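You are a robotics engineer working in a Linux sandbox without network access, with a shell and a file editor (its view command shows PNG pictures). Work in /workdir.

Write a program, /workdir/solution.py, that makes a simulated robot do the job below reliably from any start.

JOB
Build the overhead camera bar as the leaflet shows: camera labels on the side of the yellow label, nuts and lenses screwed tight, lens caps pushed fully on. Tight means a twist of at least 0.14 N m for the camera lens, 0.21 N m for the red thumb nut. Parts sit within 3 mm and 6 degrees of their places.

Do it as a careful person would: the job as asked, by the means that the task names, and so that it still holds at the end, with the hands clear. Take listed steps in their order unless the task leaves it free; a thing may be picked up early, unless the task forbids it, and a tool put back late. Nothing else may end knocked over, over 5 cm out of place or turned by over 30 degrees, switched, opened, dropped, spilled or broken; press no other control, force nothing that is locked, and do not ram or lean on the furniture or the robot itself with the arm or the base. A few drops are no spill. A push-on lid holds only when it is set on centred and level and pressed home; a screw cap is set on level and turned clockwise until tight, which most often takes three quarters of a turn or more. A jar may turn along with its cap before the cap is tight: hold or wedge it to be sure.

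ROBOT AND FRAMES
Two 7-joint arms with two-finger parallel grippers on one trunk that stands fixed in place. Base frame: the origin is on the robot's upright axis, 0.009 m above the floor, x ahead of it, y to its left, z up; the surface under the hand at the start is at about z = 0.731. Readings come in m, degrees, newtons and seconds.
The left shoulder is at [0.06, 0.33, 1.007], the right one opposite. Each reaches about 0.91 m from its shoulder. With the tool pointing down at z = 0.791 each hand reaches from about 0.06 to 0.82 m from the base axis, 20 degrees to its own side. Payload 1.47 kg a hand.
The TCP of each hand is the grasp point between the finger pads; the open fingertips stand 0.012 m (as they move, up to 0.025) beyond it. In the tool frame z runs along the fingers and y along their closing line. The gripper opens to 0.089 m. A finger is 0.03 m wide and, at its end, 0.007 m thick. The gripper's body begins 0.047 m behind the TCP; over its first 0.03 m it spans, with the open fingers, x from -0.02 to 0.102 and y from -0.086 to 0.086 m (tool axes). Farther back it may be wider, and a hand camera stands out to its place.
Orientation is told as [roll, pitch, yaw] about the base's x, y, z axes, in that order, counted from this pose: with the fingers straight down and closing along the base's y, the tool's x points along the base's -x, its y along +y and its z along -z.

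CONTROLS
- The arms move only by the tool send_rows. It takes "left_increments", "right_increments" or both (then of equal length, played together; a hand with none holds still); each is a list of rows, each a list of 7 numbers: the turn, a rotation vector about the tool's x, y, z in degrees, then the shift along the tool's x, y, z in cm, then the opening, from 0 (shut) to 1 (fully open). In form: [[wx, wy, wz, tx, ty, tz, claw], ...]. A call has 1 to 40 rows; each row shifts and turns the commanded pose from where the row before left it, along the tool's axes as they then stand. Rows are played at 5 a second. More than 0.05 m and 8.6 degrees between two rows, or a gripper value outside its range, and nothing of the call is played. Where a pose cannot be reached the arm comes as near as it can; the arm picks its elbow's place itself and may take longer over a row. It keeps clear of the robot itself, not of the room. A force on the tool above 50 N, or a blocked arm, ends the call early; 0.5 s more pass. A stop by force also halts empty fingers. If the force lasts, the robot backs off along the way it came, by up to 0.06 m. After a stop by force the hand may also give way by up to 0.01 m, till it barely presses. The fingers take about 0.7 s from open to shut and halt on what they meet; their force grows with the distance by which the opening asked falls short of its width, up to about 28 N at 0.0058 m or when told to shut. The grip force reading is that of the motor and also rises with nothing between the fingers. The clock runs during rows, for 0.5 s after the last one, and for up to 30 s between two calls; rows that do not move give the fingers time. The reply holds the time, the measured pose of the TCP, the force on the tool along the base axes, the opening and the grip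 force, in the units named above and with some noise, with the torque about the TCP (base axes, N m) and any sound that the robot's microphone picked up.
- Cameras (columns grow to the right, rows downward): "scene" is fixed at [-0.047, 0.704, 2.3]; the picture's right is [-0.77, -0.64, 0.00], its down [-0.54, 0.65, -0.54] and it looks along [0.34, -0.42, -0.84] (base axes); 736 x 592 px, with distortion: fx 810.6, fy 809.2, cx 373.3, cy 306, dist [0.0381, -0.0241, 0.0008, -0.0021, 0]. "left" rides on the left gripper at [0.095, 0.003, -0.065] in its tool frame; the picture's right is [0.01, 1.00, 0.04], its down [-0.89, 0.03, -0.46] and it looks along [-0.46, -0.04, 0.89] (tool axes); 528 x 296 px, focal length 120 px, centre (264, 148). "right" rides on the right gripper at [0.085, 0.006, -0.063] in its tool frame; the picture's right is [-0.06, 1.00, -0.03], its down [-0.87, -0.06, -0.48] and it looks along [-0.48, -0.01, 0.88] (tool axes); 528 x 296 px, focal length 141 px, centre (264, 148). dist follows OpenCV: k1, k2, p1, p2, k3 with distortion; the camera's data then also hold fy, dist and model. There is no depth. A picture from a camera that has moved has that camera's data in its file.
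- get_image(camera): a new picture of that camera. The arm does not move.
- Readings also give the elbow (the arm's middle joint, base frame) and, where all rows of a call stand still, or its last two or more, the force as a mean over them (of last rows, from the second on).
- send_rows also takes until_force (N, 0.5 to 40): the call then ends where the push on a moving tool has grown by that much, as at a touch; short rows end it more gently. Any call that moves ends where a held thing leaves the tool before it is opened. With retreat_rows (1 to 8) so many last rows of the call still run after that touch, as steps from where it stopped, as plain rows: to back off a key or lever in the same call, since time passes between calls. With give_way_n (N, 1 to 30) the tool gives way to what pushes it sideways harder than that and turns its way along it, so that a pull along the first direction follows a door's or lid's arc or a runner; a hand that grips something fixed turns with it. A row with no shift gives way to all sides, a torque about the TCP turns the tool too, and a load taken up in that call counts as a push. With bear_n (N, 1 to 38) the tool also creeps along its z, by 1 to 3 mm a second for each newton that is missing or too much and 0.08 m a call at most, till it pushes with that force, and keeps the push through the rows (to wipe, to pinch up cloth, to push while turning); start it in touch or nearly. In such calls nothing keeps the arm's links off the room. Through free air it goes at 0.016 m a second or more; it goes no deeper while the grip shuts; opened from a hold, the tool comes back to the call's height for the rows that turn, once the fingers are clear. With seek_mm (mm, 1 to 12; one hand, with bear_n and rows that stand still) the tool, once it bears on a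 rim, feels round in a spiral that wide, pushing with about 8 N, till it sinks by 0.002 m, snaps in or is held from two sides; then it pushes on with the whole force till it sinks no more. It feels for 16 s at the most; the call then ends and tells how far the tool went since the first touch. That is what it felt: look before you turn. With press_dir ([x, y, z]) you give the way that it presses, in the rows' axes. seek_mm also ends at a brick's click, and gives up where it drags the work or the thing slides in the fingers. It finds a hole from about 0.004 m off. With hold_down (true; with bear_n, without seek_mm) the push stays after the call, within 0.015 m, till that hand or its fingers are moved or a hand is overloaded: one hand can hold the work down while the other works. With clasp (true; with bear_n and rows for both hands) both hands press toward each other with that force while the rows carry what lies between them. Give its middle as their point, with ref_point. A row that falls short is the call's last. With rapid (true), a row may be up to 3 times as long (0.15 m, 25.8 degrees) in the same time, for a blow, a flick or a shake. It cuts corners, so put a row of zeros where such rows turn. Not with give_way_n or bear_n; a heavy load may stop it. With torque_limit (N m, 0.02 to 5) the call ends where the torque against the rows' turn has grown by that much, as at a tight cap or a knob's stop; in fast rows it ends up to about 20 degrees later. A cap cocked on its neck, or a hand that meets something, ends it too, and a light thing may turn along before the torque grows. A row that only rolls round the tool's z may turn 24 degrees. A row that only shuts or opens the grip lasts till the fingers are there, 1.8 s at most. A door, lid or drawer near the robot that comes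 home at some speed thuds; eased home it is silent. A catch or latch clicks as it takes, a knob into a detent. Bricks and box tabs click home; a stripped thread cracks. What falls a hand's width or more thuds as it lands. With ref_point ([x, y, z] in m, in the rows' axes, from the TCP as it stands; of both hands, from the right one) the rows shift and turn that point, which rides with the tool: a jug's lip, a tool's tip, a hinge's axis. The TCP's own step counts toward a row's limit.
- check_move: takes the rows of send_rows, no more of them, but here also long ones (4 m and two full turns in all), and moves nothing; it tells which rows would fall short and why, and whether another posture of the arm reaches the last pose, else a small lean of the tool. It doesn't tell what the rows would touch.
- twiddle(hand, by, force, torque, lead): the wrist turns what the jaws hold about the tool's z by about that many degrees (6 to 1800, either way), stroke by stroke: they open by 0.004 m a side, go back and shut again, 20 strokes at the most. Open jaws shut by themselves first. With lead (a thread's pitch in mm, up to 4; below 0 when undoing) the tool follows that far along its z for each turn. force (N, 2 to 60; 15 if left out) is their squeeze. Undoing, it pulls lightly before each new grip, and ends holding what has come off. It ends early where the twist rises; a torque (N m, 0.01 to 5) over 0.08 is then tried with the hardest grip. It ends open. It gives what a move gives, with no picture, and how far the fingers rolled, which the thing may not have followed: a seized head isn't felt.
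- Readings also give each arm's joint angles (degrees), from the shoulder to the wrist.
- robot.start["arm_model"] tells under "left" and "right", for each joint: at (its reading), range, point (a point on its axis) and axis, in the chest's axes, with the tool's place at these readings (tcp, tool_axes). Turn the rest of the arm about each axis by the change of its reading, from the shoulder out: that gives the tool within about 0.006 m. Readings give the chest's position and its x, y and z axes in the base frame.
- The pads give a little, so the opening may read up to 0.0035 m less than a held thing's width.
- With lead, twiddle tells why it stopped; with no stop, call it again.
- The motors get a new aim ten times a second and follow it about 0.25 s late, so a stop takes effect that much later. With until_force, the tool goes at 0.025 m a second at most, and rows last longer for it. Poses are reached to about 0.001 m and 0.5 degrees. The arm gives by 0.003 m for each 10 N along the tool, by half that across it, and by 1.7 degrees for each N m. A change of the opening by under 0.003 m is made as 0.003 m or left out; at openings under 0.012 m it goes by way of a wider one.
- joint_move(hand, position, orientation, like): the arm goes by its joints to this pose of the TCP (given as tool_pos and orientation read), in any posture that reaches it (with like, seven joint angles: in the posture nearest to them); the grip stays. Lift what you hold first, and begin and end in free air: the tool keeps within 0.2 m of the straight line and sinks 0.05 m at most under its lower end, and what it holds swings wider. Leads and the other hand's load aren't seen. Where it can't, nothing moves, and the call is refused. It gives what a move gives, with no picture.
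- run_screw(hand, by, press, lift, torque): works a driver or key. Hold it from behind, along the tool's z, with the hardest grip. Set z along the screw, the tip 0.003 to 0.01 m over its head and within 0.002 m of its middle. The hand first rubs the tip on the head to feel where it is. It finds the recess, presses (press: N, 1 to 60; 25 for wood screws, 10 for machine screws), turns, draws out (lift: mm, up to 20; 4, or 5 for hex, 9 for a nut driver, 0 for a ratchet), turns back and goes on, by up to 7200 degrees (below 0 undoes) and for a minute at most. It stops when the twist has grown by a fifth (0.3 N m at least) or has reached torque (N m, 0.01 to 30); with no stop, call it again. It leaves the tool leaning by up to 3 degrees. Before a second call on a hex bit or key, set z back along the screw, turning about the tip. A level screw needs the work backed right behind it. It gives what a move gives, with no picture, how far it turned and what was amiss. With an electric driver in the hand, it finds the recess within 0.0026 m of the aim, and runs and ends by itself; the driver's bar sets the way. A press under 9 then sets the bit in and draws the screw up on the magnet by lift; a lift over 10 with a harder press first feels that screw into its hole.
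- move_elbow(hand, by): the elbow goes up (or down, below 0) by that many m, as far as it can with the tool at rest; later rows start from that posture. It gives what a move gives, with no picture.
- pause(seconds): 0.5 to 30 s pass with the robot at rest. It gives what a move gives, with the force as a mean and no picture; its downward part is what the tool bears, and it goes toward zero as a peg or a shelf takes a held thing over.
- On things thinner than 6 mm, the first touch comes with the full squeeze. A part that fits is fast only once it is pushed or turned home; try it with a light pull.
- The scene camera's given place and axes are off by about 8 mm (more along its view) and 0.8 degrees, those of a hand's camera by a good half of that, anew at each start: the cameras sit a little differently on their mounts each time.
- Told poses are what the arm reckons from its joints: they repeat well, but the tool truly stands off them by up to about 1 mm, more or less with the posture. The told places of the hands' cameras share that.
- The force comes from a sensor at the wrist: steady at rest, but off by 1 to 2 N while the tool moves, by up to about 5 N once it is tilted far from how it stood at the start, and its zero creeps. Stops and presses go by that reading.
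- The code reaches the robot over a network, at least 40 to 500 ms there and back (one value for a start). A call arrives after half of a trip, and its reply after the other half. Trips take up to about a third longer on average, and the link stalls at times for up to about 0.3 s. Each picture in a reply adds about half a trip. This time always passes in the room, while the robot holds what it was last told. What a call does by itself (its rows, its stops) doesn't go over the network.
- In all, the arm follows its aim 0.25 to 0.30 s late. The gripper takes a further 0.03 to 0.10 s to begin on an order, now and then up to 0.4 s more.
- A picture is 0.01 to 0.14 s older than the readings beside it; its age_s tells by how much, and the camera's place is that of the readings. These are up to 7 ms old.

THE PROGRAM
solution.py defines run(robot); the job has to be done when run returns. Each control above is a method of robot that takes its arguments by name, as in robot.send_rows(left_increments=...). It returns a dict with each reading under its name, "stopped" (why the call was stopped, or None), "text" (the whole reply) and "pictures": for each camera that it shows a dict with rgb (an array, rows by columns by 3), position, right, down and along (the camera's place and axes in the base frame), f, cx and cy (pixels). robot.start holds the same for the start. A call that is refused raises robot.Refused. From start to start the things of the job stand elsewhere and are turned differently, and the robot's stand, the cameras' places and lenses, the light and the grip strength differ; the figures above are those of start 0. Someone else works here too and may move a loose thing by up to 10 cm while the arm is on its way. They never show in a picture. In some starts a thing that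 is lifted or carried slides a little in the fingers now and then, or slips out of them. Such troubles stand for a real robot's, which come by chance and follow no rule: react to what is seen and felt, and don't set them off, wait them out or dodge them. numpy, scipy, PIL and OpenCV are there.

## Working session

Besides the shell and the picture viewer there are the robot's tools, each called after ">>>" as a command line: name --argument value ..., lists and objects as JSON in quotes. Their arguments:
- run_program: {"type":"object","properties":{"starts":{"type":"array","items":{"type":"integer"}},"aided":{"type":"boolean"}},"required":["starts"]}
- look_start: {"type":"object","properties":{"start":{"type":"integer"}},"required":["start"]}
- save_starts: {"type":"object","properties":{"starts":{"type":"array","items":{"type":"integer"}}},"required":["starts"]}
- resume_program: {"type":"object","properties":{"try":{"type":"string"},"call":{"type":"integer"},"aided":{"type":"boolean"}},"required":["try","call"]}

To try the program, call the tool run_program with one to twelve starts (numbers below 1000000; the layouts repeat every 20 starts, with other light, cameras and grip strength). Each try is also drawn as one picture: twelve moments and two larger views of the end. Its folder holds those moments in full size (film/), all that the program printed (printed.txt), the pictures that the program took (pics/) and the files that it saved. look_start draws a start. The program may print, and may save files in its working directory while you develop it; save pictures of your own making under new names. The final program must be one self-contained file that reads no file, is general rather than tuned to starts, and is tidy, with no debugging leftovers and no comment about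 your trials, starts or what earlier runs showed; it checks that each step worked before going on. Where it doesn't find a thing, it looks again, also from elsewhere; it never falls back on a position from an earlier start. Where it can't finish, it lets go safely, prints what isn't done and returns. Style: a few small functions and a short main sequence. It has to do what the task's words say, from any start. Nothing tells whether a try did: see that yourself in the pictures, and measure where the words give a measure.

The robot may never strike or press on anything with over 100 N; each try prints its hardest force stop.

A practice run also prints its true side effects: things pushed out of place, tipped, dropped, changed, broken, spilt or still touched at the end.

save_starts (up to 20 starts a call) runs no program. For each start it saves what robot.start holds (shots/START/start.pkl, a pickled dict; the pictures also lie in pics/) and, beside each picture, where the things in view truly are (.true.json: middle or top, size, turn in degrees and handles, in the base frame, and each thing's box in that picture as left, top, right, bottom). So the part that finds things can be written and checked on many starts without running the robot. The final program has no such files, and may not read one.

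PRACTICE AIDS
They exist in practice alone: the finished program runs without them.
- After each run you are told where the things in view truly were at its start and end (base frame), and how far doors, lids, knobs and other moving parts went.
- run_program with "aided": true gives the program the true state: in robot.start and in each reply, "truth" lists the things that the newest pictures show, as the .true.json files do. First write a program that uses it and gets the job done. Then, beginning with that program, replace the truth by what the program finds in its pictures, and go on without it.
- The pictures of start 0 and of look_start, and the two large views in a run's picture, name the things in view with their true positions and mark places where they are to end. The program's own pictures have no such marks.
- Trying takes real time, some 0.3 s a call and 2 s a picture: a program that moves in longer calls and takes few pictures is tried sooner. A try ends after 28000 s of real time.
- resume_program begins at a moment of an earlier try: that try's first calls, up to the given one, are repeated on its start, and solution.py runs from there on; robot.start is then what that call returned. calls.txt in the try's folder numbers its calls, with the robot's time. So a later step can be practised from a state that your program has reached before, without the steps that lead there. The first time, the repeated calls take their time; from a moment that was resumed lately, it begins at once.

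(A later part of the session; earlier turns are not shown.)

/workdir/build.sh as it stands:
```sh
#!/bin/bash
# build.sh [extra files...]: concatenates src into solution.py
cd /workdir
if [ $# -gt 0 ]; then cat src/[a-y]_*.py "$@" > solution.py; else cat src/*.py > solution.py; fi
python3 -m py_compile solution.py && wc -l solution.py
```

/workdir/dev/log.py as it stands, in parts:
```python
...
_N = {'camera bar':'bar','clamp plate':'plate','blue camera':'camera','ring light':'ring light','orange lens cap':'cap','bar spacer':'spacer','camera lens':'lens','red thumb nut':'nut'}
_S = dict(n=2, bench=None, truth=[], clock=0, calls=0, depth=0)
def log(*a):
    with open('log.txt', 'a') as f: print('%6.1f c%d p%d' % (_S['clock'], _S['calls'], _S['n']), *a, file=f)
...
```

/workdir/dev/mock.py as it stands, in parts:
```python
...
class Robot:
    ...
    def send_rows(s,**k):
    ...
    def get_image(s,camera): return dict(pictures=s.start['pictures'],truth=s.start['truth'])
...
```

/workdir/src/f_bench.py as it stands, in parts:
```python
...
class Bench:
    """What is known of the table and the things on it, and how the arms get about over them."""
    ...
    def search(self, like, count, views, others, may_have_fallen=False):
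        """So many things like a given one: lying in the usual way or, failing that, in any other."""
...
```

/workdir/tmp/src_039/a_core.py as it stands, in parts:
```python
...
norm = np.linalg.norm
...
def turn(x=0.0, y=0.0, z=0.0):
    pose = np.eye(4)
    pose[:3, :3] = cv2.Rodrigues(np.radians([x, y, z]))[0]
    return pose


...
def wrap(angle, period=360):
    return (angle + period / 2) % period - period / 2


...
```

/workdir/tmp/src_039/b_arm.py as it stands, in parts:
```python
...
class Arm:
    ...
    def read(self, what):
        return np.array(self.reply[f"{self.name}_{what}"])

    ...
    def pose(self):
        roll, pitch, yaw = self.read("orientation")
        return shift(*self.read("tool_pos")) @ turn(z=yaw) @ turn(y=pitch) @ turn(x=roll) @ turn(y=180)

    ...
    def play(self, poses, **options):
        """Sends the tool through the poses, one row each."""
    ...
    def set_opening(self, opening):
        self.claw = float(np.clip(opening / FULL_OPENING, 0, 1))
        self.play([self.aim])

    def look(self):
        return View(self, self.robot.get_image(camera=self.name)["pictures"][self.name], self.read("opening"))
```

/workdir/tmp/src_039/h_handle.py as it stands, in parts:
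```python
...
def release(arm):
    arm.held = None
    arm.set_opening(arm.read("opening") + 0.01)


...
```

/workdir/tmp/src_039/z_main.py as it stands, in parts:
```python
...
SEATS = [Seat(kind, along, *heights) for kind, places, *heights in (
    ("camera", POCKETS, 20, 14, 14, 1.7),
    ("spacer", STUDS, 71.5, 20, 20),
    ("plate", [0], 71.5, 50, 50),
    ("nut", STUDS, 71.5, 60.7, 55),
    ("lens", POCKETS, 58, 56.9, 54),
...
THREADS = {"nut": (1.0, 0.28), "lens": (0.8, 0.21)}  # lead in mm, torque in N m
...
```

```bash
cd /workdir; ls runs/039_start300 | head -12 | tr '\n' ' '; grep -n -A32 'DONE plate' runs/039_start300/log.txt | sed -E 's/ J \[.*//' | cut -c1-250; grep -c sync runs/039*/log.txt | tr '\n' ' '; grep -h sync runs/039*/log.txt | head -12; grep -h SHORT runs/039*/log.txt | cut -c1-200 | head
```

```text
calls.txt film film.png log.txt pics printed.txt solution.py state138.pkl state200.pkl state254.pkl state284.pkl state324.pkl 85: 793.8 c363 p122 DONE plate 0
86- 818.3 c370 p125 inspect nut [ 607.5 -359.6  739.3] up1 h-28 sc0.53 
87- 829.9 c375 p126  picked right lean 0 0 w 26.4/26.9 [-0.3  0.   0. ]
88- 829.9 c376 p127   hold [ 0.8 -0.5 23.4] sc0.26 
89- 836.3 c379 p128   hold [ 0.8 -0.5 23.4] sc0.27 
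90- 840.8 c382 p129   hold [ 0.8 -0.5 23.4] sc0.29 
91- 844.1 c384 p129   bar bar [ 482.9 -138.9  766.5] up1 h-47 sc0.43 err [-0.1 -0.9 -0.2] yaw 0 tilt 0 lag [-0.1  0.   0.9] [-0.7  0.2 -0.2]
92- 850.0 c386 p129   in 1.0 [-0.4  0.2 -0.1]
93- 863.0 c394 p132 inspect nut [439.8 -93.4 799.9] up1 h-36 sc0.44 
94- 946.1 c402 p133   ! twiddle None  1090.0 [439.8 -93.4 819.9] [0.0, -0.1, 0.1] 0.0411
95-1006.2 c403 p133   ! twiddle None  900.0 [439.7 -92.6 819.5] [0.3, -0.3, 0.3] 0.0411
96-1076.0 c404 p133   ! twiddle the twist at the wrist rose to the torque asked for  480.0 [439.6 -92.8 819.2] [-0.1, -0.6, -0.3] 0.0405
97-1080.4 c406 p133 DONE nut -62.5
98-1099.4 c415 p136 inspect nut [ 735.1 -455.2  739.3] up1 h-54 sc0.49 err [ 0.1 -0.2  0.3] yaw 0 tilt 0
99-1113.1 c420 p137  picked right lean 0 0 w 26.1/26.8 [-0.7  0.6  0.5]
100-1113.1 c421 p138   hold [-0.7  0.1 23.7] sc0.20 err [-0.7 -0.5  0.6] yaw 0 tilt 0
101-1120.0 c424 p139   hold [-0.7  0.1 24.7] sc0.28 err [-0.3 -0.4 -0.5] yaw 0 tilt 0
102-1124.5 c427 p140   hold [-0.7  0.1 24.6] sc0.37 err [-0.3 -0.7 -1. ] yaw 0 tilt 0
103-1127.9 c429 p140   bar bar [ 482.7 -138.7  766.7] up1 h-47 sc0.43 err [-0.3 -0.7 -0.2] yaw 0 tilt 0 lag [0.1 0.1 1.1] [-1.   0.7  0. ]
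104-1134.0 c431 p140   in -0.0 [-0.8  0.6  0.5]
105-1146.9 c439 p143 inspect nut [ 525.5 -184.1  799.9] up1 h-57 sc0.44 err [ 0.5 -0.1 -1.1] yaw 0 tilt 0
106-1219.4 c444 p144   ! twiddle None  1090.0 [ 525.5 -184.5  820.7] [-0.7, 0.3, -0.1] 0.0408
107-1279.2 c445 p144   ! twiddle None  900.0 [ 524.7 -184.4  818.4] [-0.6, 0.3, -0.4] 0.0405
108-1338.8 c446 p144   ! twiddle it turns too hard, or the strokes slip, at about 0.26 N m  480.0 [ 524.3 -184.5  818.1] [-0.7, 0.2, -0.6] 0.0396
109-1404.0 c447 p144   ! twiddle None  -870.0 [ 524.5 -184.5  820.3] [-0.4, 0.4, -0.5] 0.0405
110-1476.4 c448 p144   ! twiddle None  -930.0 [ 524.9 -184.1  823.9] [-0.8, 0.9, -0.4] 0.0396
111-1520.4 c449 p144   ! twiddle it has come off its thread and is still held  -540.0 [ 523.7 -185.   829.9] [-0.6, 0.7, -0.8] 0.0261
112-1538.0 c457 p145  picked right lean 0 0 w 26.7/26.8 [-0.5  0.4 -0.2]
113-1553.3 c462 p145 TROUBLE in mount the nut does not come tight
114-1565.2 c469 p148 inspect bar [ 479.5 -140.4  766.7] up1 h-48 sc0.45 err [-0.5 -0.4 -0.2] yaw 0 tilt 0
115-1580.8 c476 p151 inspect nut [426.1  54.7 739.3] up1 h-80 sc0.54 err [ 0.1 -0.3  0.3] yaw 0 tilt 0
116-1592.6 c481 p152  picked right lean 0 0 w 26.7/26.9 [-0.9  0.9  0. ]
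117-1592.6 c482 p153   hold [-0.1 -0.2 23.5] sc0.35 
runs/039_start300/log.txt:8 runs/039_start301/log.txt:5 runs/039_start302/log.txt:4 runs/039_start303/log.txt:1 runs/039_start304/log.txt:3 runs/039_start305/log.txt:6 runs/039_start306/log.txt:5 runs/039_start307/log.txt:3 runs/039_start308/log.txt:5 runs/039_start309/log.txt:4 runs/039_start313/log.txt:5 runs/039_start319/log.txt:3  754.0 c342 p116   sync [ 0.6 -0.6  1.6] [-0.4  0.1  0.5]
2015.5 c536 p164   sync [ 1.3  1.3 -0.2] [ 0.1 -0.  -0. ]
2264.2 c599 p179   sync [0.7 1.9 0.1] [-0.1  1.1 -0.2]
2289.6 c610 p182   sync [-0.3  1.   1.5] [-0.3  0.8  0.1]
2560.2 c681 p198   sync [ 2.3  0.5 -0.1] [ 0.2 -0.1  0.2]
2933.9 c806 p234   sync [-1.1 -1.7  0.1] [ 0.  -0.1  0.3]
3055.9 c867 p251   sync [-0.3 -1.9 -0.2] [-0.4 -0.2 -0. ]
3097.5 c883 p253   sync [ 1.  -1.8 -0.1] [-0.1  0.1 -0.3]
 658.7 c301 p108   sync [-0.3  0.5 -2.2] [-0.1  0.4  0.3]
1452.6 c492 p153   sync [ 0.3 -1.8 -0.1] [-0.  -0.5  0.7]
1847.5 c615 p193   sync [ 0.3 -0.2  1.9] [0.3 0.1 0.4]
2175.2 c719 p221   sync [ 1.2  1.1 -0.5] [0.1 0.3 0.6]
3083.8 c877 p253   SHORT at [389.5 -41.8 865.4] [ 46.3  13.3   2.1 117.7   0.1  50.8  18.1] clock: 3083.8 left_tool_pos: [0.3895, -0.0418, 0.8654] left_orientation: [0.0, -1.7, 149.8] left_force: [0.7
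3177.4 c922 p264   SHORT at [ 473.3 -143.4  867.8] [ 14.2   6.   10.4 127.   -1.6  49.2  -4.4] clock: 3177.4 left_tool_pos: [0.301, 0.6196, 1.0205] left_orientation: [0.1, -0.2, -130.1] left_force: [0
3251.8 c960 p275   SHORT at [ 555.4 -234.8  865.3] [ 16.6  14.8  -6.1 115.5   2.   51.7  -5.7] clock: 3251.8 left_tool_pos: [0.301, 0.6198, 1.0207] left_orientation: [0.1, -0.2, -130.1] left_force: [0
2402.9 c823 p252   SHORT at [457.8 -52.8 879.1] [ 56.   22.4 -13.6 102.9   5.6  57.1 -34.8] clock: 2402.9 left_tool_pos: [0.4578, -0.0528, 0.8791] left_orientation: [0.5, -1.6, 105.0] left_force: [0.9
2509.4 c871 p263   SHORT at [457.8  68.4 880.8] [ 31.7   8.4   1.8 121.3  -0.4  52.    3.7] clock: 2509.4 left_tool_pos: [0.4578, 0.0684, 0.8808] left_orientation: [-0.2, -1.7, 150.0] left_force: [1.1
2669.6 c936 p278   SHORT at [461.  177.5 874.3] [50.7 41.7  1.3 72.2 -0.5 67.9  7. ] clock: 2669.6 left_tool_pos: [0.3005, 0.6192, 1.0203] left_orientation: [0.1, 0.2, -129.9] left_force: [0.7, -0.3, 
2230.4 c812 p236   SHORT at [605.2 205.7 868.9] [ 26.7  24.8 -16.1 101.5   8.6  56.7  21.8] clock: 2230.4 left_tool_pos: [0.6052, 0.2057, 0.8689] left_orientation: [-0.3, -1.8, -165.2] left_force: [-0
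2315.8 c856 p247   SHORT at [606.7  71.3 862. ] [32.1 51.9  7.8 57.  -6.  73.7 24. ] clock: 2315.8 left_tool_pos: [0.3, 0.6201, 1.0199] left_orientation: [0.0, 0.0, -129.9] left_force: [-0.3, -0.4, 1.
2406.4 c900 p258   SHORT at [605.7 -49.7 864. ] [34.2 47.9  1.1 63.2 -0.8 71.5  5.1] clock: 2406.4 left_tool_pos: [0.6057, -0.0497, 0.864] left_orientation: [-0.1, -2.6, 149.9] left_force: [-0.5, -0.3
2171.5 c748 p220   SHORT at [ 357.6 -102.2  869.1] [ 51.4  17.6   4.5 110.9  -2.1  52.9 -33. ] clock: 2171.5 left_tool_pos: [0.3576, -0.1022, 0.8691] left_orientation: [0.5, -1.3, 90.0] left_force: [0
```

```bash
cd /workdir && grep -h 'twiddle [a-z]' runs/0[23]*/log.txt | sed -E 's/.*twiddle //; s/ +-?[0-9.]+ \[.*//' | sort | uniq -c; cat > dev/e26.py <<'E'
def run(robot):
    h = 'left' if robot.start['left_tool_pos'][2] < .9 else 'right'
    def show(t, r): print(t, r.get('stopped'), r.get('fingers rolled'), r.get('sound'), r[h + '_tool_pos'], r[h + '_orientation'][2], r[h + '_grip_force'], r[h + '_ft_torque'][2]); return r
    def rows(rs, **k): return robot.send_rows(**{h + '_increments': rs}, **k)
    def bar():
        t = [(t['name'][-3:], np.round(np.array(t['centre']) * 1000, 1).tolist(), t['yaw']) for t in robot.get_image(camera=h)['truth'] if t['name'] in ('camera bar', 'red thumb nut')]; print(t)
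    print(robot.start['text'][-260:]); bar()
    show('again', robot.twiddle(hand=h, by=90, lead=1, torque=.28)); bar()
    show('shut', rows([[0] * 7]))
    o = []
    for k in range(8): o.append(rows([[0, 0, 2, 0, 0, 0, 0]])[h + '_ft_torque'][2])
    print(o); bar(); rows([[0] * 6 + [.45]])
    show('.4', robot.twiddle(hand=h, by=90, lead=1, torque=.4)); bar()
    rows([[0, 0, 0, 0, 0, .3, .45]])
    show('.4 low', robot.twiddle(hand=h, by=90, lead=1, torque=.4)); bar()
E
./build.sh dev/e26.py
```

```text
      1 it has come off its thread and is still held
      1 it turns too hard, or the strokes slip, at about 0.26 N m
    247 the twist at the wrist rose to the torque asked for
1440 solution.py
```

>>> resume_program --try "039_start300" --call 446 --aided true

```text
start 300: the program ran to its end; ended at 1400 s after 19 calls; force stops 0; side effects: the hand isn't clear of rig plate; picture: runs/040_start300/film.png
truly, at the start (base frame, m): camera bar middle [0.483, -0.139, 0.767], turned -47.0 degrees; clamp plate middle [0.718, -0.028, 0.745], turned 123.0 degrees; blue camera middle [0.493, 0.353, 0.753], turned 156.0 degrees; ring light middle [0.641, -0.576, 0.738], turned 108.0 degrees; orange lens cap middle [0.747, -0.241, 0.737], turned 141.0 degrees; blue camera middle [0.708, 0.361, 0.753], turned 6.0 degrees; ring light middle [0.884, -0.375, 0.738], turned 58.0 degrees; orange lens cap middle [0.504, -0.359, 0.737], turned 88.0 degrees; blue camera middle [0.633, 0.177, 0.753], turned -108.0 degrees; ring light middle [0.61, -0.454, 0.738], turned 115.0 degrees; orange lens cap middle [0.685, -0.362, 0.737], turned -21.0 degrees; bar spacer middle [0.549, 0.187, 0.746], turned -91.0 degrees; bar spacer middle [0.524,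 0.035, 0.746], turned 35.0 degrees; camera lens middle [0.601, 0.315, 0.747], turned 166.0 degrees; camera lens middle [0.76, 0.23, 0.747], turned -99.0 degrees; camera lens middle [0.595, 0.257, 0.747], turned 130.0 degrees
truly, at the end (base frame, m): camera bar middle [0.482, -0.139, 0.767], turned -47.0 degrees; clamp plate middle [0.482, -0.139, 0.784], turned 133.0 degrees; blue camera middle [0.482, -0.138, 0.767], turned -47.0 degrees; ring light middle [0.641, -0.576, 0.738], turned 108.0 degrees; orange lens cap middle [0.747, -0.241, 0.737], turned 141.0 degrees; blue camera middle [0.568, -0.23, 0.767], turned -47.0 degrees; ring light middle [0.884, -0.375, 0.738], turned 58.0 degrees; orange lens cap middle [0.504, -0.359, 0.737], turned 88.0 degrees; blue camera middle [0.397, -0.047, 0.767], turned -47.0 degrees; ring light middle [0.61, -0.454, 0.738], turned 115.0 degrees; orange lens cap middle [0.685, -0.362, 0.737], turned -21.0 degrees; bar spacer middle [0.525, -0.185, 0.766], turned -119.0 degrees; bar spacer middle [0.439, -0.093, 0.766], turned 11.0 degrees; camera lens middle [0.601, 0.315, 0.747], turned 166.0 degrees; camera lens middle [0.76, 0.23, 0.747], turned -99.0 degrees; camera lens middle [0.595, 0.257, 0.747], turned 130.0 degrees
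, 7.6, 39.2, -16.1]
right_elbow: [0.1751, -0.2721, 1.2749]
chest position: [-0.0002, 0.0, 1.007]
chest axes: [[1.0, 0.0, 0.0], [0.0, 1.0, 0.0], [0.0, 0.0, 1.0]]
fingers rolled: 480.0
strokes: 7
stopped: it turns too hard, or the strokes slip, at about 0.26 N m
[('bar', [482.0, -138.0, 767.0], -47.0)]
again None 90.0 None [0.525, -0.1845, 0.818] 147.9 0.1 0.03
[('bar', [482.0, -138.0, 767.0], -47.0)]
shut None None None [0.525, -0.1845, 0.8181] 147.9 23.4 0.03
[0.25, 0.23, 0.21, 0.19, 0.19, 0.15, 0.13, 0.08]
[('bar', [482.0, -138.0, 767.0], -47.0)]
.4 None 90.0 None [0.5249, -0.1851, 0.8176] 42.0 0.2 0.02
[('bar', [482.0, -138.0, 767.0], -47.0)]
.4 low None 90.0 None [0.5251, -0.1839, 0.8134] 72.1 0.1 0.03
[('bar', [482.0, -139.0, 767.0], -47.0)]
```

```bash
cd /workdir && python3 - <<'E'
import re,glob,numpy as np
R={'nut':[],'lens':[]}
for f in sorted(glob.glob('runs/02[78]*/log.txt')+glob.glob('runs/03[39]*/log.txt')):
    cur=[];s=1
    for l in open(f):
        if m:=re.search(r'scale ([\d.]+)',l): s=float(m[1])
        if m:=re.search(r'twiddle .*?  (-?[\d.]+) \[',l): cur.append(float(m[1]))
        if m:=re.search(r'DONE (nut|lens)',l):
            if min(cur)>=0: R[m[1]].append((sum(cur)/s,cur[-1],len(cur)))
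            cur=[]
for k,v in R.items():
    v=np.array(v); print(k,len(v),np.percentile(v[:,0],[0,5,50,95,100]).round(),np.sort(v[:,1])[:8],np.sort(v[:,1])[-5:],np.bincount(v[:,2].astype(int)))
E
cat > dev/e26.py <<'E'
def run(robot):
    h = 'left' if robot.start['left_tool_pos'][2] < .9 else 'right'
    def rows(rs, **k): return robot.send_rows(**{h + '_increments': rs}, **k)
    for step, lim in ((2, .23), (2, .23), (2, .26), (2, .3), (4, .26), (4, .3), (4, .35), (8, .3), (8, .35)):
        a = rows([[0] * 7]); r = rows([[0, 0, step, 0, 0, 0, 0]] * (40 // step), torque_limit=lim)
        d = wrap(a[h + '_orientation'][2] - r[h + '_orientation'][2]); print(step, lim, (r['stopped'] or '')[15:70], round(d, 1), r[h + '_ft_torque'][2], r.get('sound'))
        rows([[0] * 6 + [.45]]); rows([[0, 0, -d / 5, 0, 0, 0, .45]] * 4)
E
./build.sh dev/e26.py
```

```text
nut 85 [1741. 1763. 2205. 2547. 3526.] [ 1.  1.  1. 10. 20. 21. 21. 21.] [ 849.  850.  858.  860. 1029.] [ 0  0 26 55  3  0  1]
lens 126 [1203. 1217. 1429. 1866. 1874.] [108. 109. 109. 109. 109. 109. 127. 131.] [670. 670. 671. 671. 677.] [  0   0 126]
1432 solution.py
```

>>> resume_program --try "039_start300" --call 446

```text
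start 300: the program ran to its end; ended at 1407 s after 36 calls; force stops 0; side effects: the hand isn't clear of rig nut0; picture: runs/041_start300/film.png
truly, at the start (base frame, m): camera bar middle [0.483, -0.139, 0.767], turned -47.0 degrees; clamp plate middle [0.718, -0.028, 0.745], turned 123.0 degrees; blue camera middle [0.493, 0.353, 0.753], turned 156.0 degrees; ring light middle [0.641, -0.576, 0.738], turned 108.0 degrees; orange lens cap middle [0.747, -0.241, 0.737], turned 141.0 degrees; blue camera middle [0.708, 0.361, 0.753], turned 6.0 degrees; ring light middle [0.884, -0.375, 0.738], turned 58.0 degrees; orange lens cap middle [0.504, -0.359, 0.737], turned 88.0 degrees; blue camera middle [0.633, 0.177, 0.753], turned -108.0 degrees; ring light middle [0.61, -0.454, 0.738], turned 115.0 degrees; orange lens cap middle [0.685, -0.362, 0.737], turned -21.0 degrees; bar spacer middle [0.549, 0.187, 0.746], turned -91.0 degrees; bar spacer middle [0.524, 0.035, 0.746], turned 35.0 degrees; camera lens middle [0.601, 0.315, 0.747], turned 166.0 degrees; camera lens middle [0.76, 0.23, 0.747], turned -99.0 degrees; camera lens middle [0.595, 0.257, 0.747], turned 130.0 degrees
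truly, at the end (base frame, m): camera bar middle [0.482, -0.138, 0.767], turned -47.0 degrees; clamp plate middle [0.482, -0.139, 0.784], turned 133.0 degrees; blue camera middle [0.482, -0.138, 0.767], turned -47.0 degrees; ring light middle [0.641, -0.576, 0.738], turned 108.0 degrees; orange lens cap middle [0.747, -0.241, 0.737], turned 141.0 degrees; blue camera middle [0.568, -0.23, 0.767], turned -47.0 degrees; ring light middle [0.884, -0.375, 0.738], turned 58.0 degrees; orange lens cap middle [0.504, -0.359, 0.737], turned 88.0 degrees; blue camera middle [0.397, -0.047, 0.767], turned -47.0 degrees; ring light middle [0.61, -0.454, 0.738], turned 115.0 degrees; orange lens cap middle [0.685, -0.362, 0.737], turned -21.0 degrees; bar spacer middle [0.525, -0.185, 0.766], turned -119.0 degrees; camera lens middle [0.601, 0.315, 0.747], turned 166.0 degrees; camera lens middle [0.76, 0.23, 0.747], turned -99.0 degrees; camera lens middle [0.595, 0.257, 0.747], turned 130.0 degrees; red thumb nut middle [0.525, -0.184, 0.795], turned 136.0 degrees
2 0.23 15 (right hand): the torque grew by the amount asked; t 27.8 -0.03 None
2 0.23 12 (right hand): the torque grew by the amount asked; t 22.3 -0.02 None
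2 0.26 10 (right hand): the torque grew by the amount asked; t 18.1 0.02 None
2 0.3 9 (right hand): the torque grew by the amount asked; th 15.8 0.01 None
4 0.26  39.5 0.15 None
4 0.3  39.9 0.19 None
4 0.35  39.7 0.15 None
8 0.3  39.6 0.04 None
8 0.35  39.8 0.26 None
```

```bash
cd /workdir
cat > dev/e27.py <<'E'
# ---------------- dev: probe the tightness after twiddle
_withdraw = Bench.withdraw
def _probe(b, arm, pose):
    kind = b.open_seats[0].kind
    if kind in THREADS:
        def yaw():
            arm.look(); ts = [u for u in _S['truth'] if _N.get(u['name']) == kind and norm(u['centre'] - arm.pose[:3, 3]) < .04]; return [u['yaw'] for u in ts]
        y0 = yaw(); arm.play([arm.aim] * 2); zero = arm.read('ft_torque')[2]; arm.set_opening(0); grip = arm.read('grip_force'); o = [arm.read('ft_torque')[2] - zero]; w = [arm.read('opening')]
        for step in [.5] * 4 + [1] * 4 + [3] * 16:
            if o[-1] > THREADS[kind][1] + .02: break
            arm.play([arm.aim @ turn(z=step)]); o.append(arm.read('ft_torque')[2] - zero); w.append(arm.read('opening'))
        release(arm); log('PROBE', kind, 'grip', grip, 'zero', zero, 'w %.1f-%.1f' % (min(w) * 1000, max(w) * 1000), y0, yaw(), *np.int32(np.round(np.array(o) * 100)))
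    _withdraw(b, arm, pose)
Bench.withdraw = _probe
del SEATS[10:]
E
./build.sh src/z_main.py dev/log.py dev/e27.py
```

```text
1623 solution.py
```

>>> run_program --starts '[300,305,302,310,311]' --aided true

```text
start 300: the program ran to its end; ended at 2395 s after 953 calls; force stops 0; side effects: none; picture: runs/042_start300/film.png
truly, at the start (base frame, m): camera bar middle [0.483, -0.139, 0.767], turned -47.0 degrees; clamp plate middle [0.718, -0.028, 0.745], turned 123.0 degrees; blue camera middle [0.493, 0.353, 0.753], turned 156.0 degrees; ring light middle [0.641, -0.576, 0.738], turned 108.0 degrees; orange lens cap middle [0.747, -0.241, 0.737], turned 141.0 degrees; blue camera middle [0.708, 0.361, 0.753], turned 6.0 degrees; ring light middle [0.884, -0.375, 0.738], turned 58.0 degrees; orange lens cap middle [0.504, -0.359, 0.737], turned 88.0 degrees; blue camera middle [0.633, 0.177, 0.753], turned -108.0 degrees; ring light middle [0.61, -0.454, 0.738], turned 115.0 degrees; orange lens cap middle [0.685, -0.362, 0.737], turned -21.0 degrees; bar spacer middle [0.549, 0.187, 0.746], turned -91.0 degrees; bar spacer middle [0.524, 0.035, 0.746], turned 35.0 degrees; camera lens middle [0.601, 0.315, 0.747], turned 166.0 degrees; camera lens middle [0.76, 0.23, 0.747], turned -99.0 degrees; camera lens middle [0.595, 0.257, 0.747], turned 130.0 degrees
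truly, at the end (base frame, m): camera bar middle [0.447, -0.019, 0.767], turned -47.0 degrees; clamp plate middle [0.446, -0.019, 0.784], turned 133.0 degrees; blue camera middle [0.447, -0.019, 0.767], turned -47.0 degrees; ring light middle [0.641, -0.576, 0.738], turned 108.0 degrees; orange lens cap middle [0.747, -0.241, 0.737], turned 141.0 degrees; blue camera middle [0.532, -0.11, 0.767], turned -47.0 degrees; ring light middle [0.884, -0.375, 0.738], turned 58.0 degrees; orange lens cap middle [0.504, -0.359, 0.737], turned 88.0 degrees; blue camera middle [0.362, 0.073, 0.767], turned -47.0 degrees; ring light middle [0.61, -0.454, 0.738], turned 115.0 degrees; orange lens cap middle [0.685, -0.362, 0.737], turned -21.0 degrees; bar spacer middle [0.49, -0.065, 0.766], turned -120.0 degrees; bar spacer middle [0.405, 0.027, 0.766], turned 21.0 degrees; camera lens middle [0.601, 0.315, 0.747], turned 166.0 degrees; camera lens middle [0.76, 0.23, 0.747], turned -99.0 degrees; camera lens middle [0.595, 0.257, 0.747], turned 130.0 degrees
the camera has moved; trying again
the nut has moved; trying again
stopped in row 5 (left hand): the held thing left the tool; the commanded pose is now the measured one; trying again
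stopped in row 6 (left hand): the held thing left the tool; the commanded pose is now the measured one; trying again
the nut was not where it should be; trying again
stopped in row 5 (left hand): the held thing left the tool; the commanded pose is now the measured one; trying again
stopped in row 5 (left hand): the held thing left the tool; the commanded pose is now the measured one; trying again
the bar has moved; trying again
stopped in row 5 (right hand): the held thing left the tool; the commanded pose is now the measured one; trying again
stopped: stopped in row 4 (right hand): the held thing left the tool; the commanded pose is now the measured one
not done: nut, nut, lens, lens
end clock 2395.2 real 2218 cpu 314

start 305: the program ran to its end; ended at 1736 s after 665 calls; force stops 0; side effects: none; picture: runs/042_start305/film.png
truly, at the start (base frame, m): camera bar middle [0.487, 0.059, 0.769], turned 127.0 degrees; clamp plate middle [0.669, 0.054, 0.75], turned 83.0 degrees; blue camera middle [0.89, 0.223, 0.756], turned -154.0 degrees; ring light middle [0.76, -0.163, 0.742], turned -1.0 degrees; orange lens cap middle [0.668, -0.503, 0.741], turned -171.0 degrees; blue camera middle [0.704, 0.294, 0.756], turned 60.0 degrees; ring light middle [0.712, -0.353, 0.742], turned -65.0 degrees; orange lens cap middle [0.648, -0.175, 0.741], turned -165.0 degrees; blue camera middle [0.445, 0.272, 0.756], turned -27.0 degrees; ring light middle [0.587, -0.423, 0.742], turned -68.0 degrees; orange lens cap middle [0.508, -0.163, 0.741], turned 68.0 degrees; bar spacer middle [0.619, 0.326, 0.749], turned 170.0 degrees; bar spacer middle [0.61, 0.376, 0.749], turned 119.0 degrees; camera lens middle [0.64, 0.481, 0.75], turned -17.0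 degrees; camera lens middle [0.754, 0.042, 0.75], turned 150.0 degrees; camera lens middle [0.722, 0.392, 0.75], turned -67.0 degrees
truly, at the end (base frame, m): camera bar middle [0.487, 0.058, 0.769], turned 127.0 degrees; clamp plate middle [0.487, 0.058, 0.784], turned 127.0 degrees; blue camera middle [0.416, 0.152, 0.769], turned 128.0 degrees; ring light middle [0.76, -0.163, 0.742], turned -1.0 degrees; orange lens cap middle [0.668, -0.503, 0.741], turned -171.0 degrees; blue camera middle [0.487, 0.058, 0.769], turned 126.0 degrees; ring light middle [0.712, -0.353, 0.742], turned -65.0 degrees; orange lens cap middle [0.648, -0.175, 0.741], turned -165.0 degrees; blue camera middle [0.557, -0.036, 0.769], turned 126.0 degrees; ring light middle [0.587, -0.423, 0.742], turned -68.0 degrees; orange lens cap middle [0.508, -0.163, 0.741], turned 68.0 degrees; bar spacer middle [0.522, 0.011, 0.768], turned -174.0 degrees; bar spacer middle [0.451, 0.105, 0.768], turned 78.0 degrees; camera lens middle [0.487, 0.058, 0.805], turned -150.0 degrees; camera lens middle [0.754, 0.042, 0.75], turned 150.0 degrees; camera lens middle [0.557, -0.036, 0.805], turned -174.0 degrees
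the camera has moved; trying again
the nut has moved; trying again
end clock 1736.3 real 1784 cpu 116

start 302: the program ran to its end; ended at 1773 s after 649 calls; force stops 0; side effects: none; picture: runs/042_start302/film.png
truly, at the start (base frame, m): camera bar middle [0.612, 0.075, 0.772], turned -90.0 degrees; clamp plate middle [0.691, 0.07, 0.749], turned 92.0 degrees; blue camera middle [0.764, 0.278, 0.758], turned 102.0 degrees; ring light middle [0.594, -0.154, 0.742], turned 15.0 degrees; orange lens cap middle [0.709, -0.319, 0.741], turned -43.0 degrees; blue camera middle [0.597, 0.543, 0.758], turned 84.0 degrees; ring light middle [0.449, -0.12, 0.742], turned 63.0 degrees; orange lens cap middle [0.52, -0.313, 0.741], turned 32.0 degrees; blue camera middle [0.504, 0.365, 0.758], turned -88.0 degrees; ring light middle [0.615, -0.259, 0.742], turned 146.0 degrees; orange lens cap middle [0.732, -0.175, 0.741], turned -17.0 degrees; bar spacer middle [0.684, 0.431, 0.751], turned 116.0 degrees; bar spacer middle [0.72, 0.372, 0.751], turned -72.0 degrees; camera lens middle [0.587, 0.384, 0.752], turned -64.0 degrees; camera lens middle [0.468, 0.159, 0.752], turned -141.0 degrees; camera lens middle [0.411, 0.333, 0.752], turned 169.0 degrees
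truly, at the end (base frame, m): camera bar middle [0.611, 0.075, 0.772], turned -90.0 degrees; clamp plate middle [0.612, 0.075, 0.79], turned 90.0 degrees; blue camera middle [0.612, 0.204, 0.772], turned -92.0 degrees; ring light middle [0.594, -0.154, 0.742], turned 15.0 degrees; orange lens cap middle [0.709, -0.319, 0.741], turned -43.0 degrees; blue camera middle [0.611, -0.055, 0.772], turned -90.0 degrees; ring light middle [0.449, -0.12, 0.742], turned 63.0 degrees; orange lens cap middle [0.52, -0.313, 0.741], turned 32.0 degrees; blue camera middle [0.611, 0.075, 0.772], turned -92.0 degrees; ring light middle [0.615, -0.259, 0.742], turned 146.0 degrees; orange lens cap middle [0.732, -0.175, 0.741], turned -17.0 degrees; camera lens middle [0.612, 0.204, 0.812], turned -64.0 degrees; camera lens middle [0.611, 0.075, 0.812], turned -12.0 degrees; camera lens middle [0.411, 0.333, 0.752], turned 169.0 degrees; red thumb nut middle [0.611, 0.139, 0.801], turned -136.0 degrees; red thumb nut middle [0.611, 0.01, 0.801], turned -129.0 degrees
stopped in row 5 (right hand): the held thing left the tool; the commanded pose is now the measured one; trying again
end clock 1773.1 real 1742 cpu 121

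start 310: the program ran to its end; ended at 3459 s after 1549 calls; force stops 0; side effects: rig nut1 on the floor; picture: runs/042_start310/film.png
truly, at the start (base frame, m): camera bar middle [0.662, 0.128, 0.784], turned -86.0 degrees; clamp plate middle [0.759, 0.14, 0.764], turned 103.0 degrees; blue camera middle [0.499, 0.153, 0.771], turned -176.0 degrees; ring light middle [0.79, -0.079, 0.755], turned -20.0 degrees; orange lens cap middle [0.595, -0.032, 0.754], turned -170.0 degrees; blue camera middle [0.458, 0.312, 0.771], turned 23.0 degrees; ring light middle [0.708, -0.188, 0.755], turned 87.0 degrees; orange lens cap middle [0.598, -0.388, 0.754], turned -143.0 degrees; blue camera middle [0.578, 0.238, 0.771], turned -79.0 degrees; ring light middle [0.599, -0.207, 0.755], turned -137.0 degrees; orange lens cap middle [0.726, -0.258, 0.754], turned -60.0 degrees; bar spacer middle [0.543, 0.041, 0.764], turned -67.0 degrees; bar spacer middle [0.76, 0.32, 0.764], turned 88.0 degrees; camera lens middle [0.692, 0.591, 0.764], turned -56.0 degrees; camera lens middle [0.66, 0.35, 0.764], turned -126.0 degrees; camera lens middle [0.646, 0.438, 0.764], turned -174.0 degrees
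truly, at the end (base frame, m): camera bar middle [0.661, 0.128, 0.784], turned -86.0 degrees; clamp plate middle [0.661, 0.128, 0.802], turned 94.0 degrees; blue camera middle [0.662, 0.128, 0.785], turned -86.0 degrees; ring light middle [0.79, -0.079, 0.755], turned -20.0 degrees; orange lens cap middle [0.595, -0.032, 0.754], turned -170.0 degrees; blue camera middle [0.67, 0.002, 0.785], turned -86.0 degrees; ring light middle [0.708, -0.188, 0.755], turned 87.0 degrees; orange lens cap middle [0.597, -0.393, 0.754], turned -146.0 degrees; blue camera middle [0.653, 0.255, 0.785], turned -86.0 degrees; ring light middle [0.599, -0.207, 0.755], turned -137.0 degrees; orange lens cap middle [0.726, -0.258, 0.754], turned -60.0 degrees; camera lens middle [0.692, 0.591, 0.764], turned -56.0 degrees; camera lens middle [0.66, 0.35, 0.764], turned -126.0 degrees; camera lens middle [0.646, 0.438, 0.764], turned -174.0 degrees; red thumb nut middle [0.657, 0.192, 0.813], turned 144.0 degrees
the camera has moved; trying again
the nut was not where it should be; trying again
the nut was not where it should be; trying again
no nut can be brought to its place; trying again
no nut can be brought to its place; trying again
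no nut can be brought to its place; trying again
no nut can be brought to its place; trying again
no nut can be brought to its place; trying again
no nut can be brought to its place; trying again
no nut can be brought to its place; trying again
stopped: no nut can be brought to its place
not done: nut, lens, lens
end clock 3459.0 real 2634 cpu 495

start 311: the program ran to its end; ended at 1663 s after 624 calls; force stops 0; side effects: none; picture: runs/042_start311/film.png
truly, at the start (base frame, m): camera bar middle [0.652, 0.121, 0.773], turned -92.0 degrees; clamp plate middle [0.742, 0.128, 0.75], turned 91.0 degrees; blue camera middle [0.759, 0.477, 0.758], turned 158.0 degrees; ring light middle [0.668, -0.269, 0.742], turned -143.0 degrees; orange lens cap middle [0.375, -0.142, 0.741], turned -126.0 degrees; blue camera middle [0.826, 0.313, 0.758], turned -40.0 degrees; ring light middle [0.594, -0.158, 0.742], turned -158.0 degrees; orange lens cap middle [0.86, -0.219, 0.741], turned -162.0 degrees; blue camera middle [0.689, 0.388, 0.758], turned 164.0 degrees; ring light middle [0.543, 0.096, 0.742], turned -110.0 degrees; orange lens cap middle [0.752, -0.08, 0.741], turned -3.0 degrees; bar spacer middle [0.683, 0.492, 0.751], turned 133.0 degrees; bar spacer middle [0.742, 0.326, 0.751], turned 84.0 degrees; camera lens middle [0.813, 0.108, 0.752], turned 22.0 degrees; camera lens middle [0.579, 0.297, 0.752], turned 163.0 degrees; camera lens middle [0.521, 0.193, 0.752], turned 77.0 degrees
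truly, at the end (base frame, m): camera bar middle [0.652, 0.121, 0.773], turned -92.0 degrees; clamp plate middle [0.652, 0.12, 0.791], turned 88.0 degrees; blue camera middle [0.648, -0.014, 0.773], turned -92.0 degrees; ring light middle [0.668, -0.269, 0.742], turned -143.0 degrees; orange lens cap middle [0.375, -0.142, 0.741], turned -126.0 degrees; blue camera middle [0.652, 0.121, 0.773], turned -93.0 degrees; ring light middle [0.594, -0.158, 0.742], turned -158.0 degrees; orange lens cap middle [0.86, -0.219, 0.741], turned -162.0 degrees; blue camera middle [0.657, 0.256, 0.773], turned -93.0 degrees; ring light middle [0.543, 0.096, 0.742], turned -110.0 degrees; orange lens cap middle [0.752, -0.08, 0.741], turned -3.0 degrees; camera lens middle [0.813, 0.108, 0.752], turned 22.0 degrees; camera lens middle [0.657, 0.256, 0.815], turned -19.0 degrees; camera lens middle [0.652, 0.121, 0.815], turned -19.0 degrees; red thumb nut middle [0.65, 0.053, 0.803], turned 11.0 degrees; red thumb nut middle [0.655, 0.188, 0.803], turned -111.0 degrees
end clock 1662.6 real 1666 cpu 103
```

```bash
cd /workdir && for s in 300 305 302 310 311; do echo == $s; grep -E 'PROBE|twiddle [a-z]' runs/042_start$s/log.txt | sed -E 's/^ *[0-9.]+ c[0-9]+ p[0-9]+ +//; s/(twiddle.*[0-9]) \[.*\[.*/\1/; s/the twist at the wrist rose to the torque//'; done
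```

```text
== 300
PROBE nut grip 22.7 zero 0.01 w 26.1-26.7 [] [] 0 23 22 22 16 20 21 20 19 15 11 5 4 -3 2 16 27 19 11 13 12 8 5 -2 3
== 305
! twiddle  asked for  133.0
PROBE nut grip 27.7 zero 0.0 w 24.4-25.2 [] [] 6 6 28 16 28 26 25 27 26 20 17 13 13 2 7 17 24 35
! twiddle  asked for  133.0
PROBE nut grip 28.0 zero 0.02 w 24.8-24.8 [] [] 7 18 22 29 24 29 31
! twiddle  asked for  549.0
PROBE lens grip 27.2 zero 0.03 w 30.0-30.0 [-171.0] [-175.0] 0 0 1 0 0 8 23
! twiddle  asked for  533.0
PROBE lens grip 27.3 zero 0.0 w 30.0-30.0 [-147.0] [-150.0] 0 0 0 1 1 3 25
== 302
! twiddle  asked for  823.0
PROBE nut grip 27.8 zero -0.02 w 27.3-27.3 [] [] 1 19 26 31
! twiddle  asked for  849.0
PROBE nut grip 28.0 zero -0.02 w 27.3-27.3 [] [] -2 24 27 27 34
! twiddle  asked for  309.0
PROBE lens grip 27.6 zero -0.01 w 32.8-33.3 [-61.0] [-64.0] 1 1 1 2 1 11 25
! twiddle  asked for  309.0
PROBE lens grip 27.5 zero 0.0 w 32.8-32.8 [-9.0] [-12.0] 0 1 1 1 0 8 26
== 310
! twiddle  asked for  566.0
PROBE nut grip 28.2 zero 0.01 w 26.7-26.7 [] [] -3 25 19 20 22 24 31
== 311
! twiddle  asked for  797.0
PROBE nut grip 27.2 zero 0.06 w 28.4-28.4 [] [] 1 31
! twiddle  asked for  822.0
PROBE nut grip 27.2 zero 0.07 w 28.4-28.4 [] [] 0 -6 23 29 29 37
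! twiddle  asked for  443.0
PROBE lens grip 26.3 zero 0.07 w 33.9-33.9 [-15.0] [-19.0] 0 2 1 0 2 14 25
! twiddle  asked for  437.0
PROBE lens grip 27.0 zero 0.06 w 34.5-34.5 [-15.0] [-19.0] 0 1 1 1 2 13 26
```

```bash
cd /workdir
for s in 300 310; do echo == $s; grep -A34 'DONE plate' runs/042_start$s/log.txt | grep -v '^      ' | grep -v ' hold ' | sed -E 's/ J \[.*//; s/; the commanded pose is now the measured one//' | cut -c1-190; done
```

```text
== 300
 812.5 c371 p122 DONE plate 0
 837.4 c377 p125 inspect nut [ 607.2 -359.7  739.3] up1 h-6 sc0.53 
 851.1 c382 p126  picked right lean 0 0 w 26.4/26.8 [-0.6  0.1 -0.1]
 865.4 c391 p129   bar bar [ 482.4 -138.7  766.5] up1 h-46 sc0.44 err [-0.6  0.3 -0.2] yaw 1 tilt 0 lag [-0.2  0.1  1.5] [-0.5  0.1 -0.4]
 871.3 c393 p129   in 0.9 [ 0.8  1.  -0.8]
 885.0 c401 p132 inspect nut [439.2 -93.3 799.9] up1 h-23 sc0.49 
 967.9 c409 p133   ! twiddle None  1090.0 [439.3 -93.4 820.9] [0.4, -0.2, 0.2] 0.0405
1028.2 c410 p133   ! twiddle None  900.0 [439.4 -92.5 818.6] [0.2, -0.4, 0.1] 0.0405
1089.9 c411 p133   ! twiddle None  648.0 [439.7 -92.9 818. ] [0.3, -0.2, 0.0] 0.0396
1158.2 c412 p133   ! twiddle None  414.0 [439.9 -93.  818.1] [0.0, -0.4, -0.2] 0.0396
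1218.5 c413 p133   ! twiddle None  940.0 [440.9 -93.4 819.2] [0.7, -0.1, 0.1] 0.0396
1278.1 c414 p133   ! twiddle None  479.0 [439.7 -92.5 819.9] [-0.1, -0.5, 0.2] 0.0408
1306.3 c443 p135 PROBE nut grip 22.7 zero 0.01 w 26.1-26.7 [] [] 0 23 22 22 16 20 21 20 19 15 11 5 4 -3 2 16 27 19 11 13 12 8 5 -2 3
1318.6 c448 p136 TROUBLE in approach the nut has moved
1341.0 c458 p139 inspect bar [ 482.6 -138.9  766.5] up1 h-47 sc0.41 err [ 0.6 -0.9 -0.2] yaw 0 tilt 0
1355.2 c464 p142 inspect nut [439.2 -93.1 793.7] up1 h-101 sc0.47 
1386.1 c472 p143  picked left lean 0 0 w 26.4/26.8 [2.1 0.9 1.2]
1388.1 c474 p144   ! send_rows stopped in row 5 (left hand): the held thing left the tool   [439.3 -93.2 882.1] [0.3, -0.2, 0.3] 0.0
1388.1 c474 p144 TROUBLE in move stopped in row 5 (left hand): the held thing left the tool
1398.6 c481 p147 inspect nut [434.2 -89.2 794.1] up1 h-18 sc0.49 
1417.9 c487 p150 inspect bar [ 477.8 -134.4  766.5] up1 h-46 sc0.44 err [-0.2 -0.4 -0.2] yaw -0 tilt 0
1432.9 c493 p153 inspect nut [434.3 -89.3 794.1] up1 h-79 sc0.52 
1445.6 c498 p154  picked left lean 0 0 w 26.4/26.7 [1.6 2.  0.6]
1447.8 c500 p155   ! send_rows stopped in row 6 (left hand): the held thing left the tool   [434.6 -90.2 890.5] [0.6, -0.2, 0.0] 0.0
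1447.8 c500 p155 TROUBLE in move stopped in row 6 (left hand): the held thing left the tool
1459.0 c507 p158 inspect nut [421.4 -76.9 793.9] up1 h-46 sc0.51 
1605.4 c594 p198 survey table 730.8 scale 0.9980 4 
== 310
 756.8 c338 p122 DONE plate 0
 917.4 c426 p162 survey table 747.9 scale 1.0083 4 
 917.4 c426 p162 TROUBLE in inspect the nut was not where it should be
 954.4 c432 p165 inspect bar [660.9 128.3 784. ] up1 h-86 sc0.37 err [-0.1  0.3  0.4] yaw -0 tilt 0
 970.0 c438 p168 inspect nut [ 920.8 -203.7  756.5] up1 h-134 sc0.50 
 983.2 c443 p169  picked right lean 55 0 w 27.3/27.1 [-1.3  0.7  1.7]
1018.5 c456 p172 inspect nut [394.2   4.7 756.5] up1 h-106 sc0.53 
1042.3 c464 p173  picked left lean 0 0 w 27.3/27.2 [-1.   1.   0.9]
1057.6 c473 p176   bar bar [661.8 128.4 784. ] up1 h-86 sc0.43 err [0.8 0.4 0.4] yaw -0 tilt 0 lag [ 0.5 -0.1  0.5] [-0.9  1.4  0.4]
1065.9 c475 p176   wiggled at 7.3 [-3.4  2.7  0. ]
1073.3 c478 p176   wiggled at 7.7 [-0.7  1.3  0.5]
1077.0 c480 p176   in 2.9 [-1.1  1.4  0.9]
1090.0 c488 p179 inspect nut [657.3 190.9 817.7] up1 h-80 sc0.43 
1163.0 c493 p180   ! twiddle None  1080.0 [656.9 191.3 839.3] [-0.8, 0.7, 0.3] 0.0411
1223.0 c494 p180   ! twiddle None  900.0 [657.4 191.5 837.9] [-0.3, 1.1, 0.5] 0.0408
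1278.0 c495 p180   ! twiddle the twist at the wrist rose to the torque asked for  566.0 [656.9 191.6 836.3] [-0.1, 1.1, 0.9] 0.0408
1289.1 c506 p182 PROBE nut grip 28.2 zero 0.01 w 26.7-26.7 [] [] -3 25 19 20 22 24 31
1294.1 c508 p182 DONE nut -62.5
1312.1 c517 p185 inspect nut [ 534.4 -307.8  756.5] up1 h-112 sc0.51 
1326.5 c522 p186  picked right lean -15 0 w 27.3/27.2 [ 0.5  0.6 -0.5]
1328.9 c523 p186   ! send_rows stopped in row 8 (right hand): the held thing left the tool   [ 536.6 -307.3  905.6] [0.3, 0.6, -0.7] 0.0
1328.9 c523 p186 TROUBLE in move stopped in row 8 (right hand): the held thing left the tool
1492.5 c617 p229 survey table 747.9 scale 1.0083 2 
```

```bash
cd /workdir && grep -E 'twiddle' runs/042_start302/log.txt | cut -c1-150 | tail -4; cat > dev/e26.py <<'E'
def run(robot):
    h = 'left' if robot.start['left_tool_pos'][2] < .9 else 'right'
    def rows(rs, **k): return robot.send_rows(**{h + '_increments': rs}, **k)
    at = np.array(robot.start[h + '_tool_pos']); y0 = robot.start[h + '_orientation'][2]; op = robot.start[h + '_opening'] / .089
    def yaws():
        return [(t['name'][-4:], t['yaw']) for c in (h, 'scene') for t in robot.get_image(camera=c)['truth'] if t['name'] in ('camera lens', 'blue camera') and norm((t['centre'] - at)[:2]) < .02][-2:]
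    zero = rows([[0] * 6 + [op]] * 4)[h + '_ft_torque'][2]; print('open', yaws())
    rows([[0] * 7])
    for sign, lim in ((1, .15), (-1, .06), (1, .15), (-1, .06), (1, .28), (-1, .06), (1, .2)):
        o = []
        for k in range(24):
            r = rows([[0, 0, .5 * sign, 0, 0, 0, 0]]); t = r[h + '_ft_torque'][2] - zero
            o.append('%.1f:%d' % (wrap(y0 - r[h + '_orientation'][2]), round(100 * t)))
            if sign * t > lim: break
        print(*o, yaws())
    rows([[0] * 6 + [op]]); print('open', yaws())
E
./build.sh dev/e26.py
```

```text
1478.2 c562 p171   ! twiddle None  1090.0 [610.4 204.1 837.2] [-0.8, 0.0, 0.6] 0.0489
1513.9 c563 p171   ! twiddle the twist at the wrist rose to the torque asked for  309.0 [611.3 204.4 837.8] [-0.5, 0.1, 1.0] 0.0489
1716.3 c633 p188   ! twiddle None  1080.0 [610.8  74.2 836.4] [-1.3, -0.5, 0.4] 0.0489
1752.5 c634 p188   ! twiddle the twist at the wrist rose to the torque asked for  309.0 [610.6  74.  836. ] [-1.1, -0.2, 0.6] 0.0497
1441 solution.py
```

>>> resume_program --try "042_start302" --call 563 --aided true

```text
start 302: the program ran to its end; ended at 1575 s after 80 calls; force stops 0; side effects: the hand isn't clear of rig lens0; picture: runs/043_start302/film.png
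truly, at the start (base frame, m): camera bar middle [0.612, 0.075, 0.772], turned -90.0 degrees; clamp plate middle [0.691, 0.07, 0.749], turned 92.0 degrees; blue camera middle [0.764, 0.278, 0.758], turned 102.0 degrees; ring light middle [0.594, -0.154, 0.742], turned 15.0 degrees; orange lens cap middle [0.709, -0.319, 0.741], turned -43.0 degrees; blue camera middle [0.597, 0.543, 0.758], turned 84.0 degrees; ring light middle [0.449, -0.12, 0.742], turned 63.0 degrees; orange lens cap middle [0.52, -0.313, 0.741], turned 32.0 degrees; blue camera middle [0.504, 0.365, 0.758], turned -88.0 degrees; ring light middle [0.615, -0.259, 0.742], turned 146.0 degrees; orange lens cap middle [0.732, -0.175, 0.741], turned -17.0 degrees; bar spacer middle [0.684, 0.431, 0.751], turned 116.0 degrees; bar spacer middle [0.72, 0.372, 0.751], turned -72.0 degrees; camera lens middle [0.587, 0.384, 0.752], turned -64.0 degrees; camera lens middle [0.468, 0.159, 0.752], turned -141.0 degrees; camera lens middle [0.411, 0.333, 0.752], turned 169.0 degrees
truly, at the end (base frame, m): camera bar middle [0.611, 0.075, 0.772], turned -90.0 degrees; clamp plate middle [0.612, 0.075, 0.79], turned 90.0 degrees; blue camera middle [0.612, 0.204, 0.772], turned -92.0 degrees; ring light middle [0.594, -0.154, 0.742], turned 15.0 degrees; orange lens cap middle [0.709, -0.319, 0.741], turned -43.0 degrees; blue camera middle [0.611, -0.055, 0.772], turned -90.0 degrees; ring light middle [0.449, -0.12, 0.742], turned 63.0 degrees; orange lens cap middle [0.52, -0.313, 0.741], turned 32.0 degrees; blue camera middle [0.612, 0.075, 0.772], turned -90.0 degrees; ring light middle [0.615, -0.259, 0.742], turned 146.0 degrees; orange lens cap middle [0.732, -0.175, 0.741], turned -17.0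 degrees; camera lens middle [0.612, 0.204, 0.812], turned -64.0 degrees; camera lens middle [0.399, 0.002, 0.752], turned -52.0 degrees; camera lens middle [0.411, 0.333, 0.752], turned 169.0 degrees; red thumb nut middle [0.611, 0.14, 0.801], turned -136.0 degrees; red thumb nut middle [0.611, 0.01, 0.801], turned -129.0 degrees
open [('mera', -89.0), ('lens', -61.0)]
0.5:0 1.0:1 1.5:2 2.0:1 2.5:1 2.8:10 2.9:23 [('mera', -92.0), ('lens', -64.0)]
2.9:22 2.8:6 2.4:-1 1.7:-1 1.2:0 0.7:-1 0.2:-1 -0.1:-11 [('mera', -89.0), ('lens', -61.0)]
0.0:-3 0.5:2 1.0:3 1.5:2 2.0:2 2.5:2 2.9:6 3.0:23 [('mera', -92.0), ('lens', -64.0)]
3.0:22 2.5:0 2.0:0 1.5:1 1.1:0 0.6:0 0.1:-2 0.0:-19 [('mera', -89.0), ('lens', -60.0)]
0.1:-4 0.6:2 1.0:4 1.5:3 2.0:3 2.5:2 3.0:6 3.1:23 3.7:27 4.3:25 4.7:34 [('mera', -92.0), ('lens', -65.0)]
4.6:10 4.1:1 3.7:0 3.2:0 2.7:0 2.3:-5 1.8:0 1.6:-21 [('mera', -89.0), ('lens', -61.0)]
1.6:-4 2.0:8 2.6:1 3.0:2 3.4:7 3.9:4 4.4:5 4.6:17 5.0:35 [('mera', -92.0), ('lens', -65.0)]
open [('mera', -92.0), ('lens', -64.0)]
```

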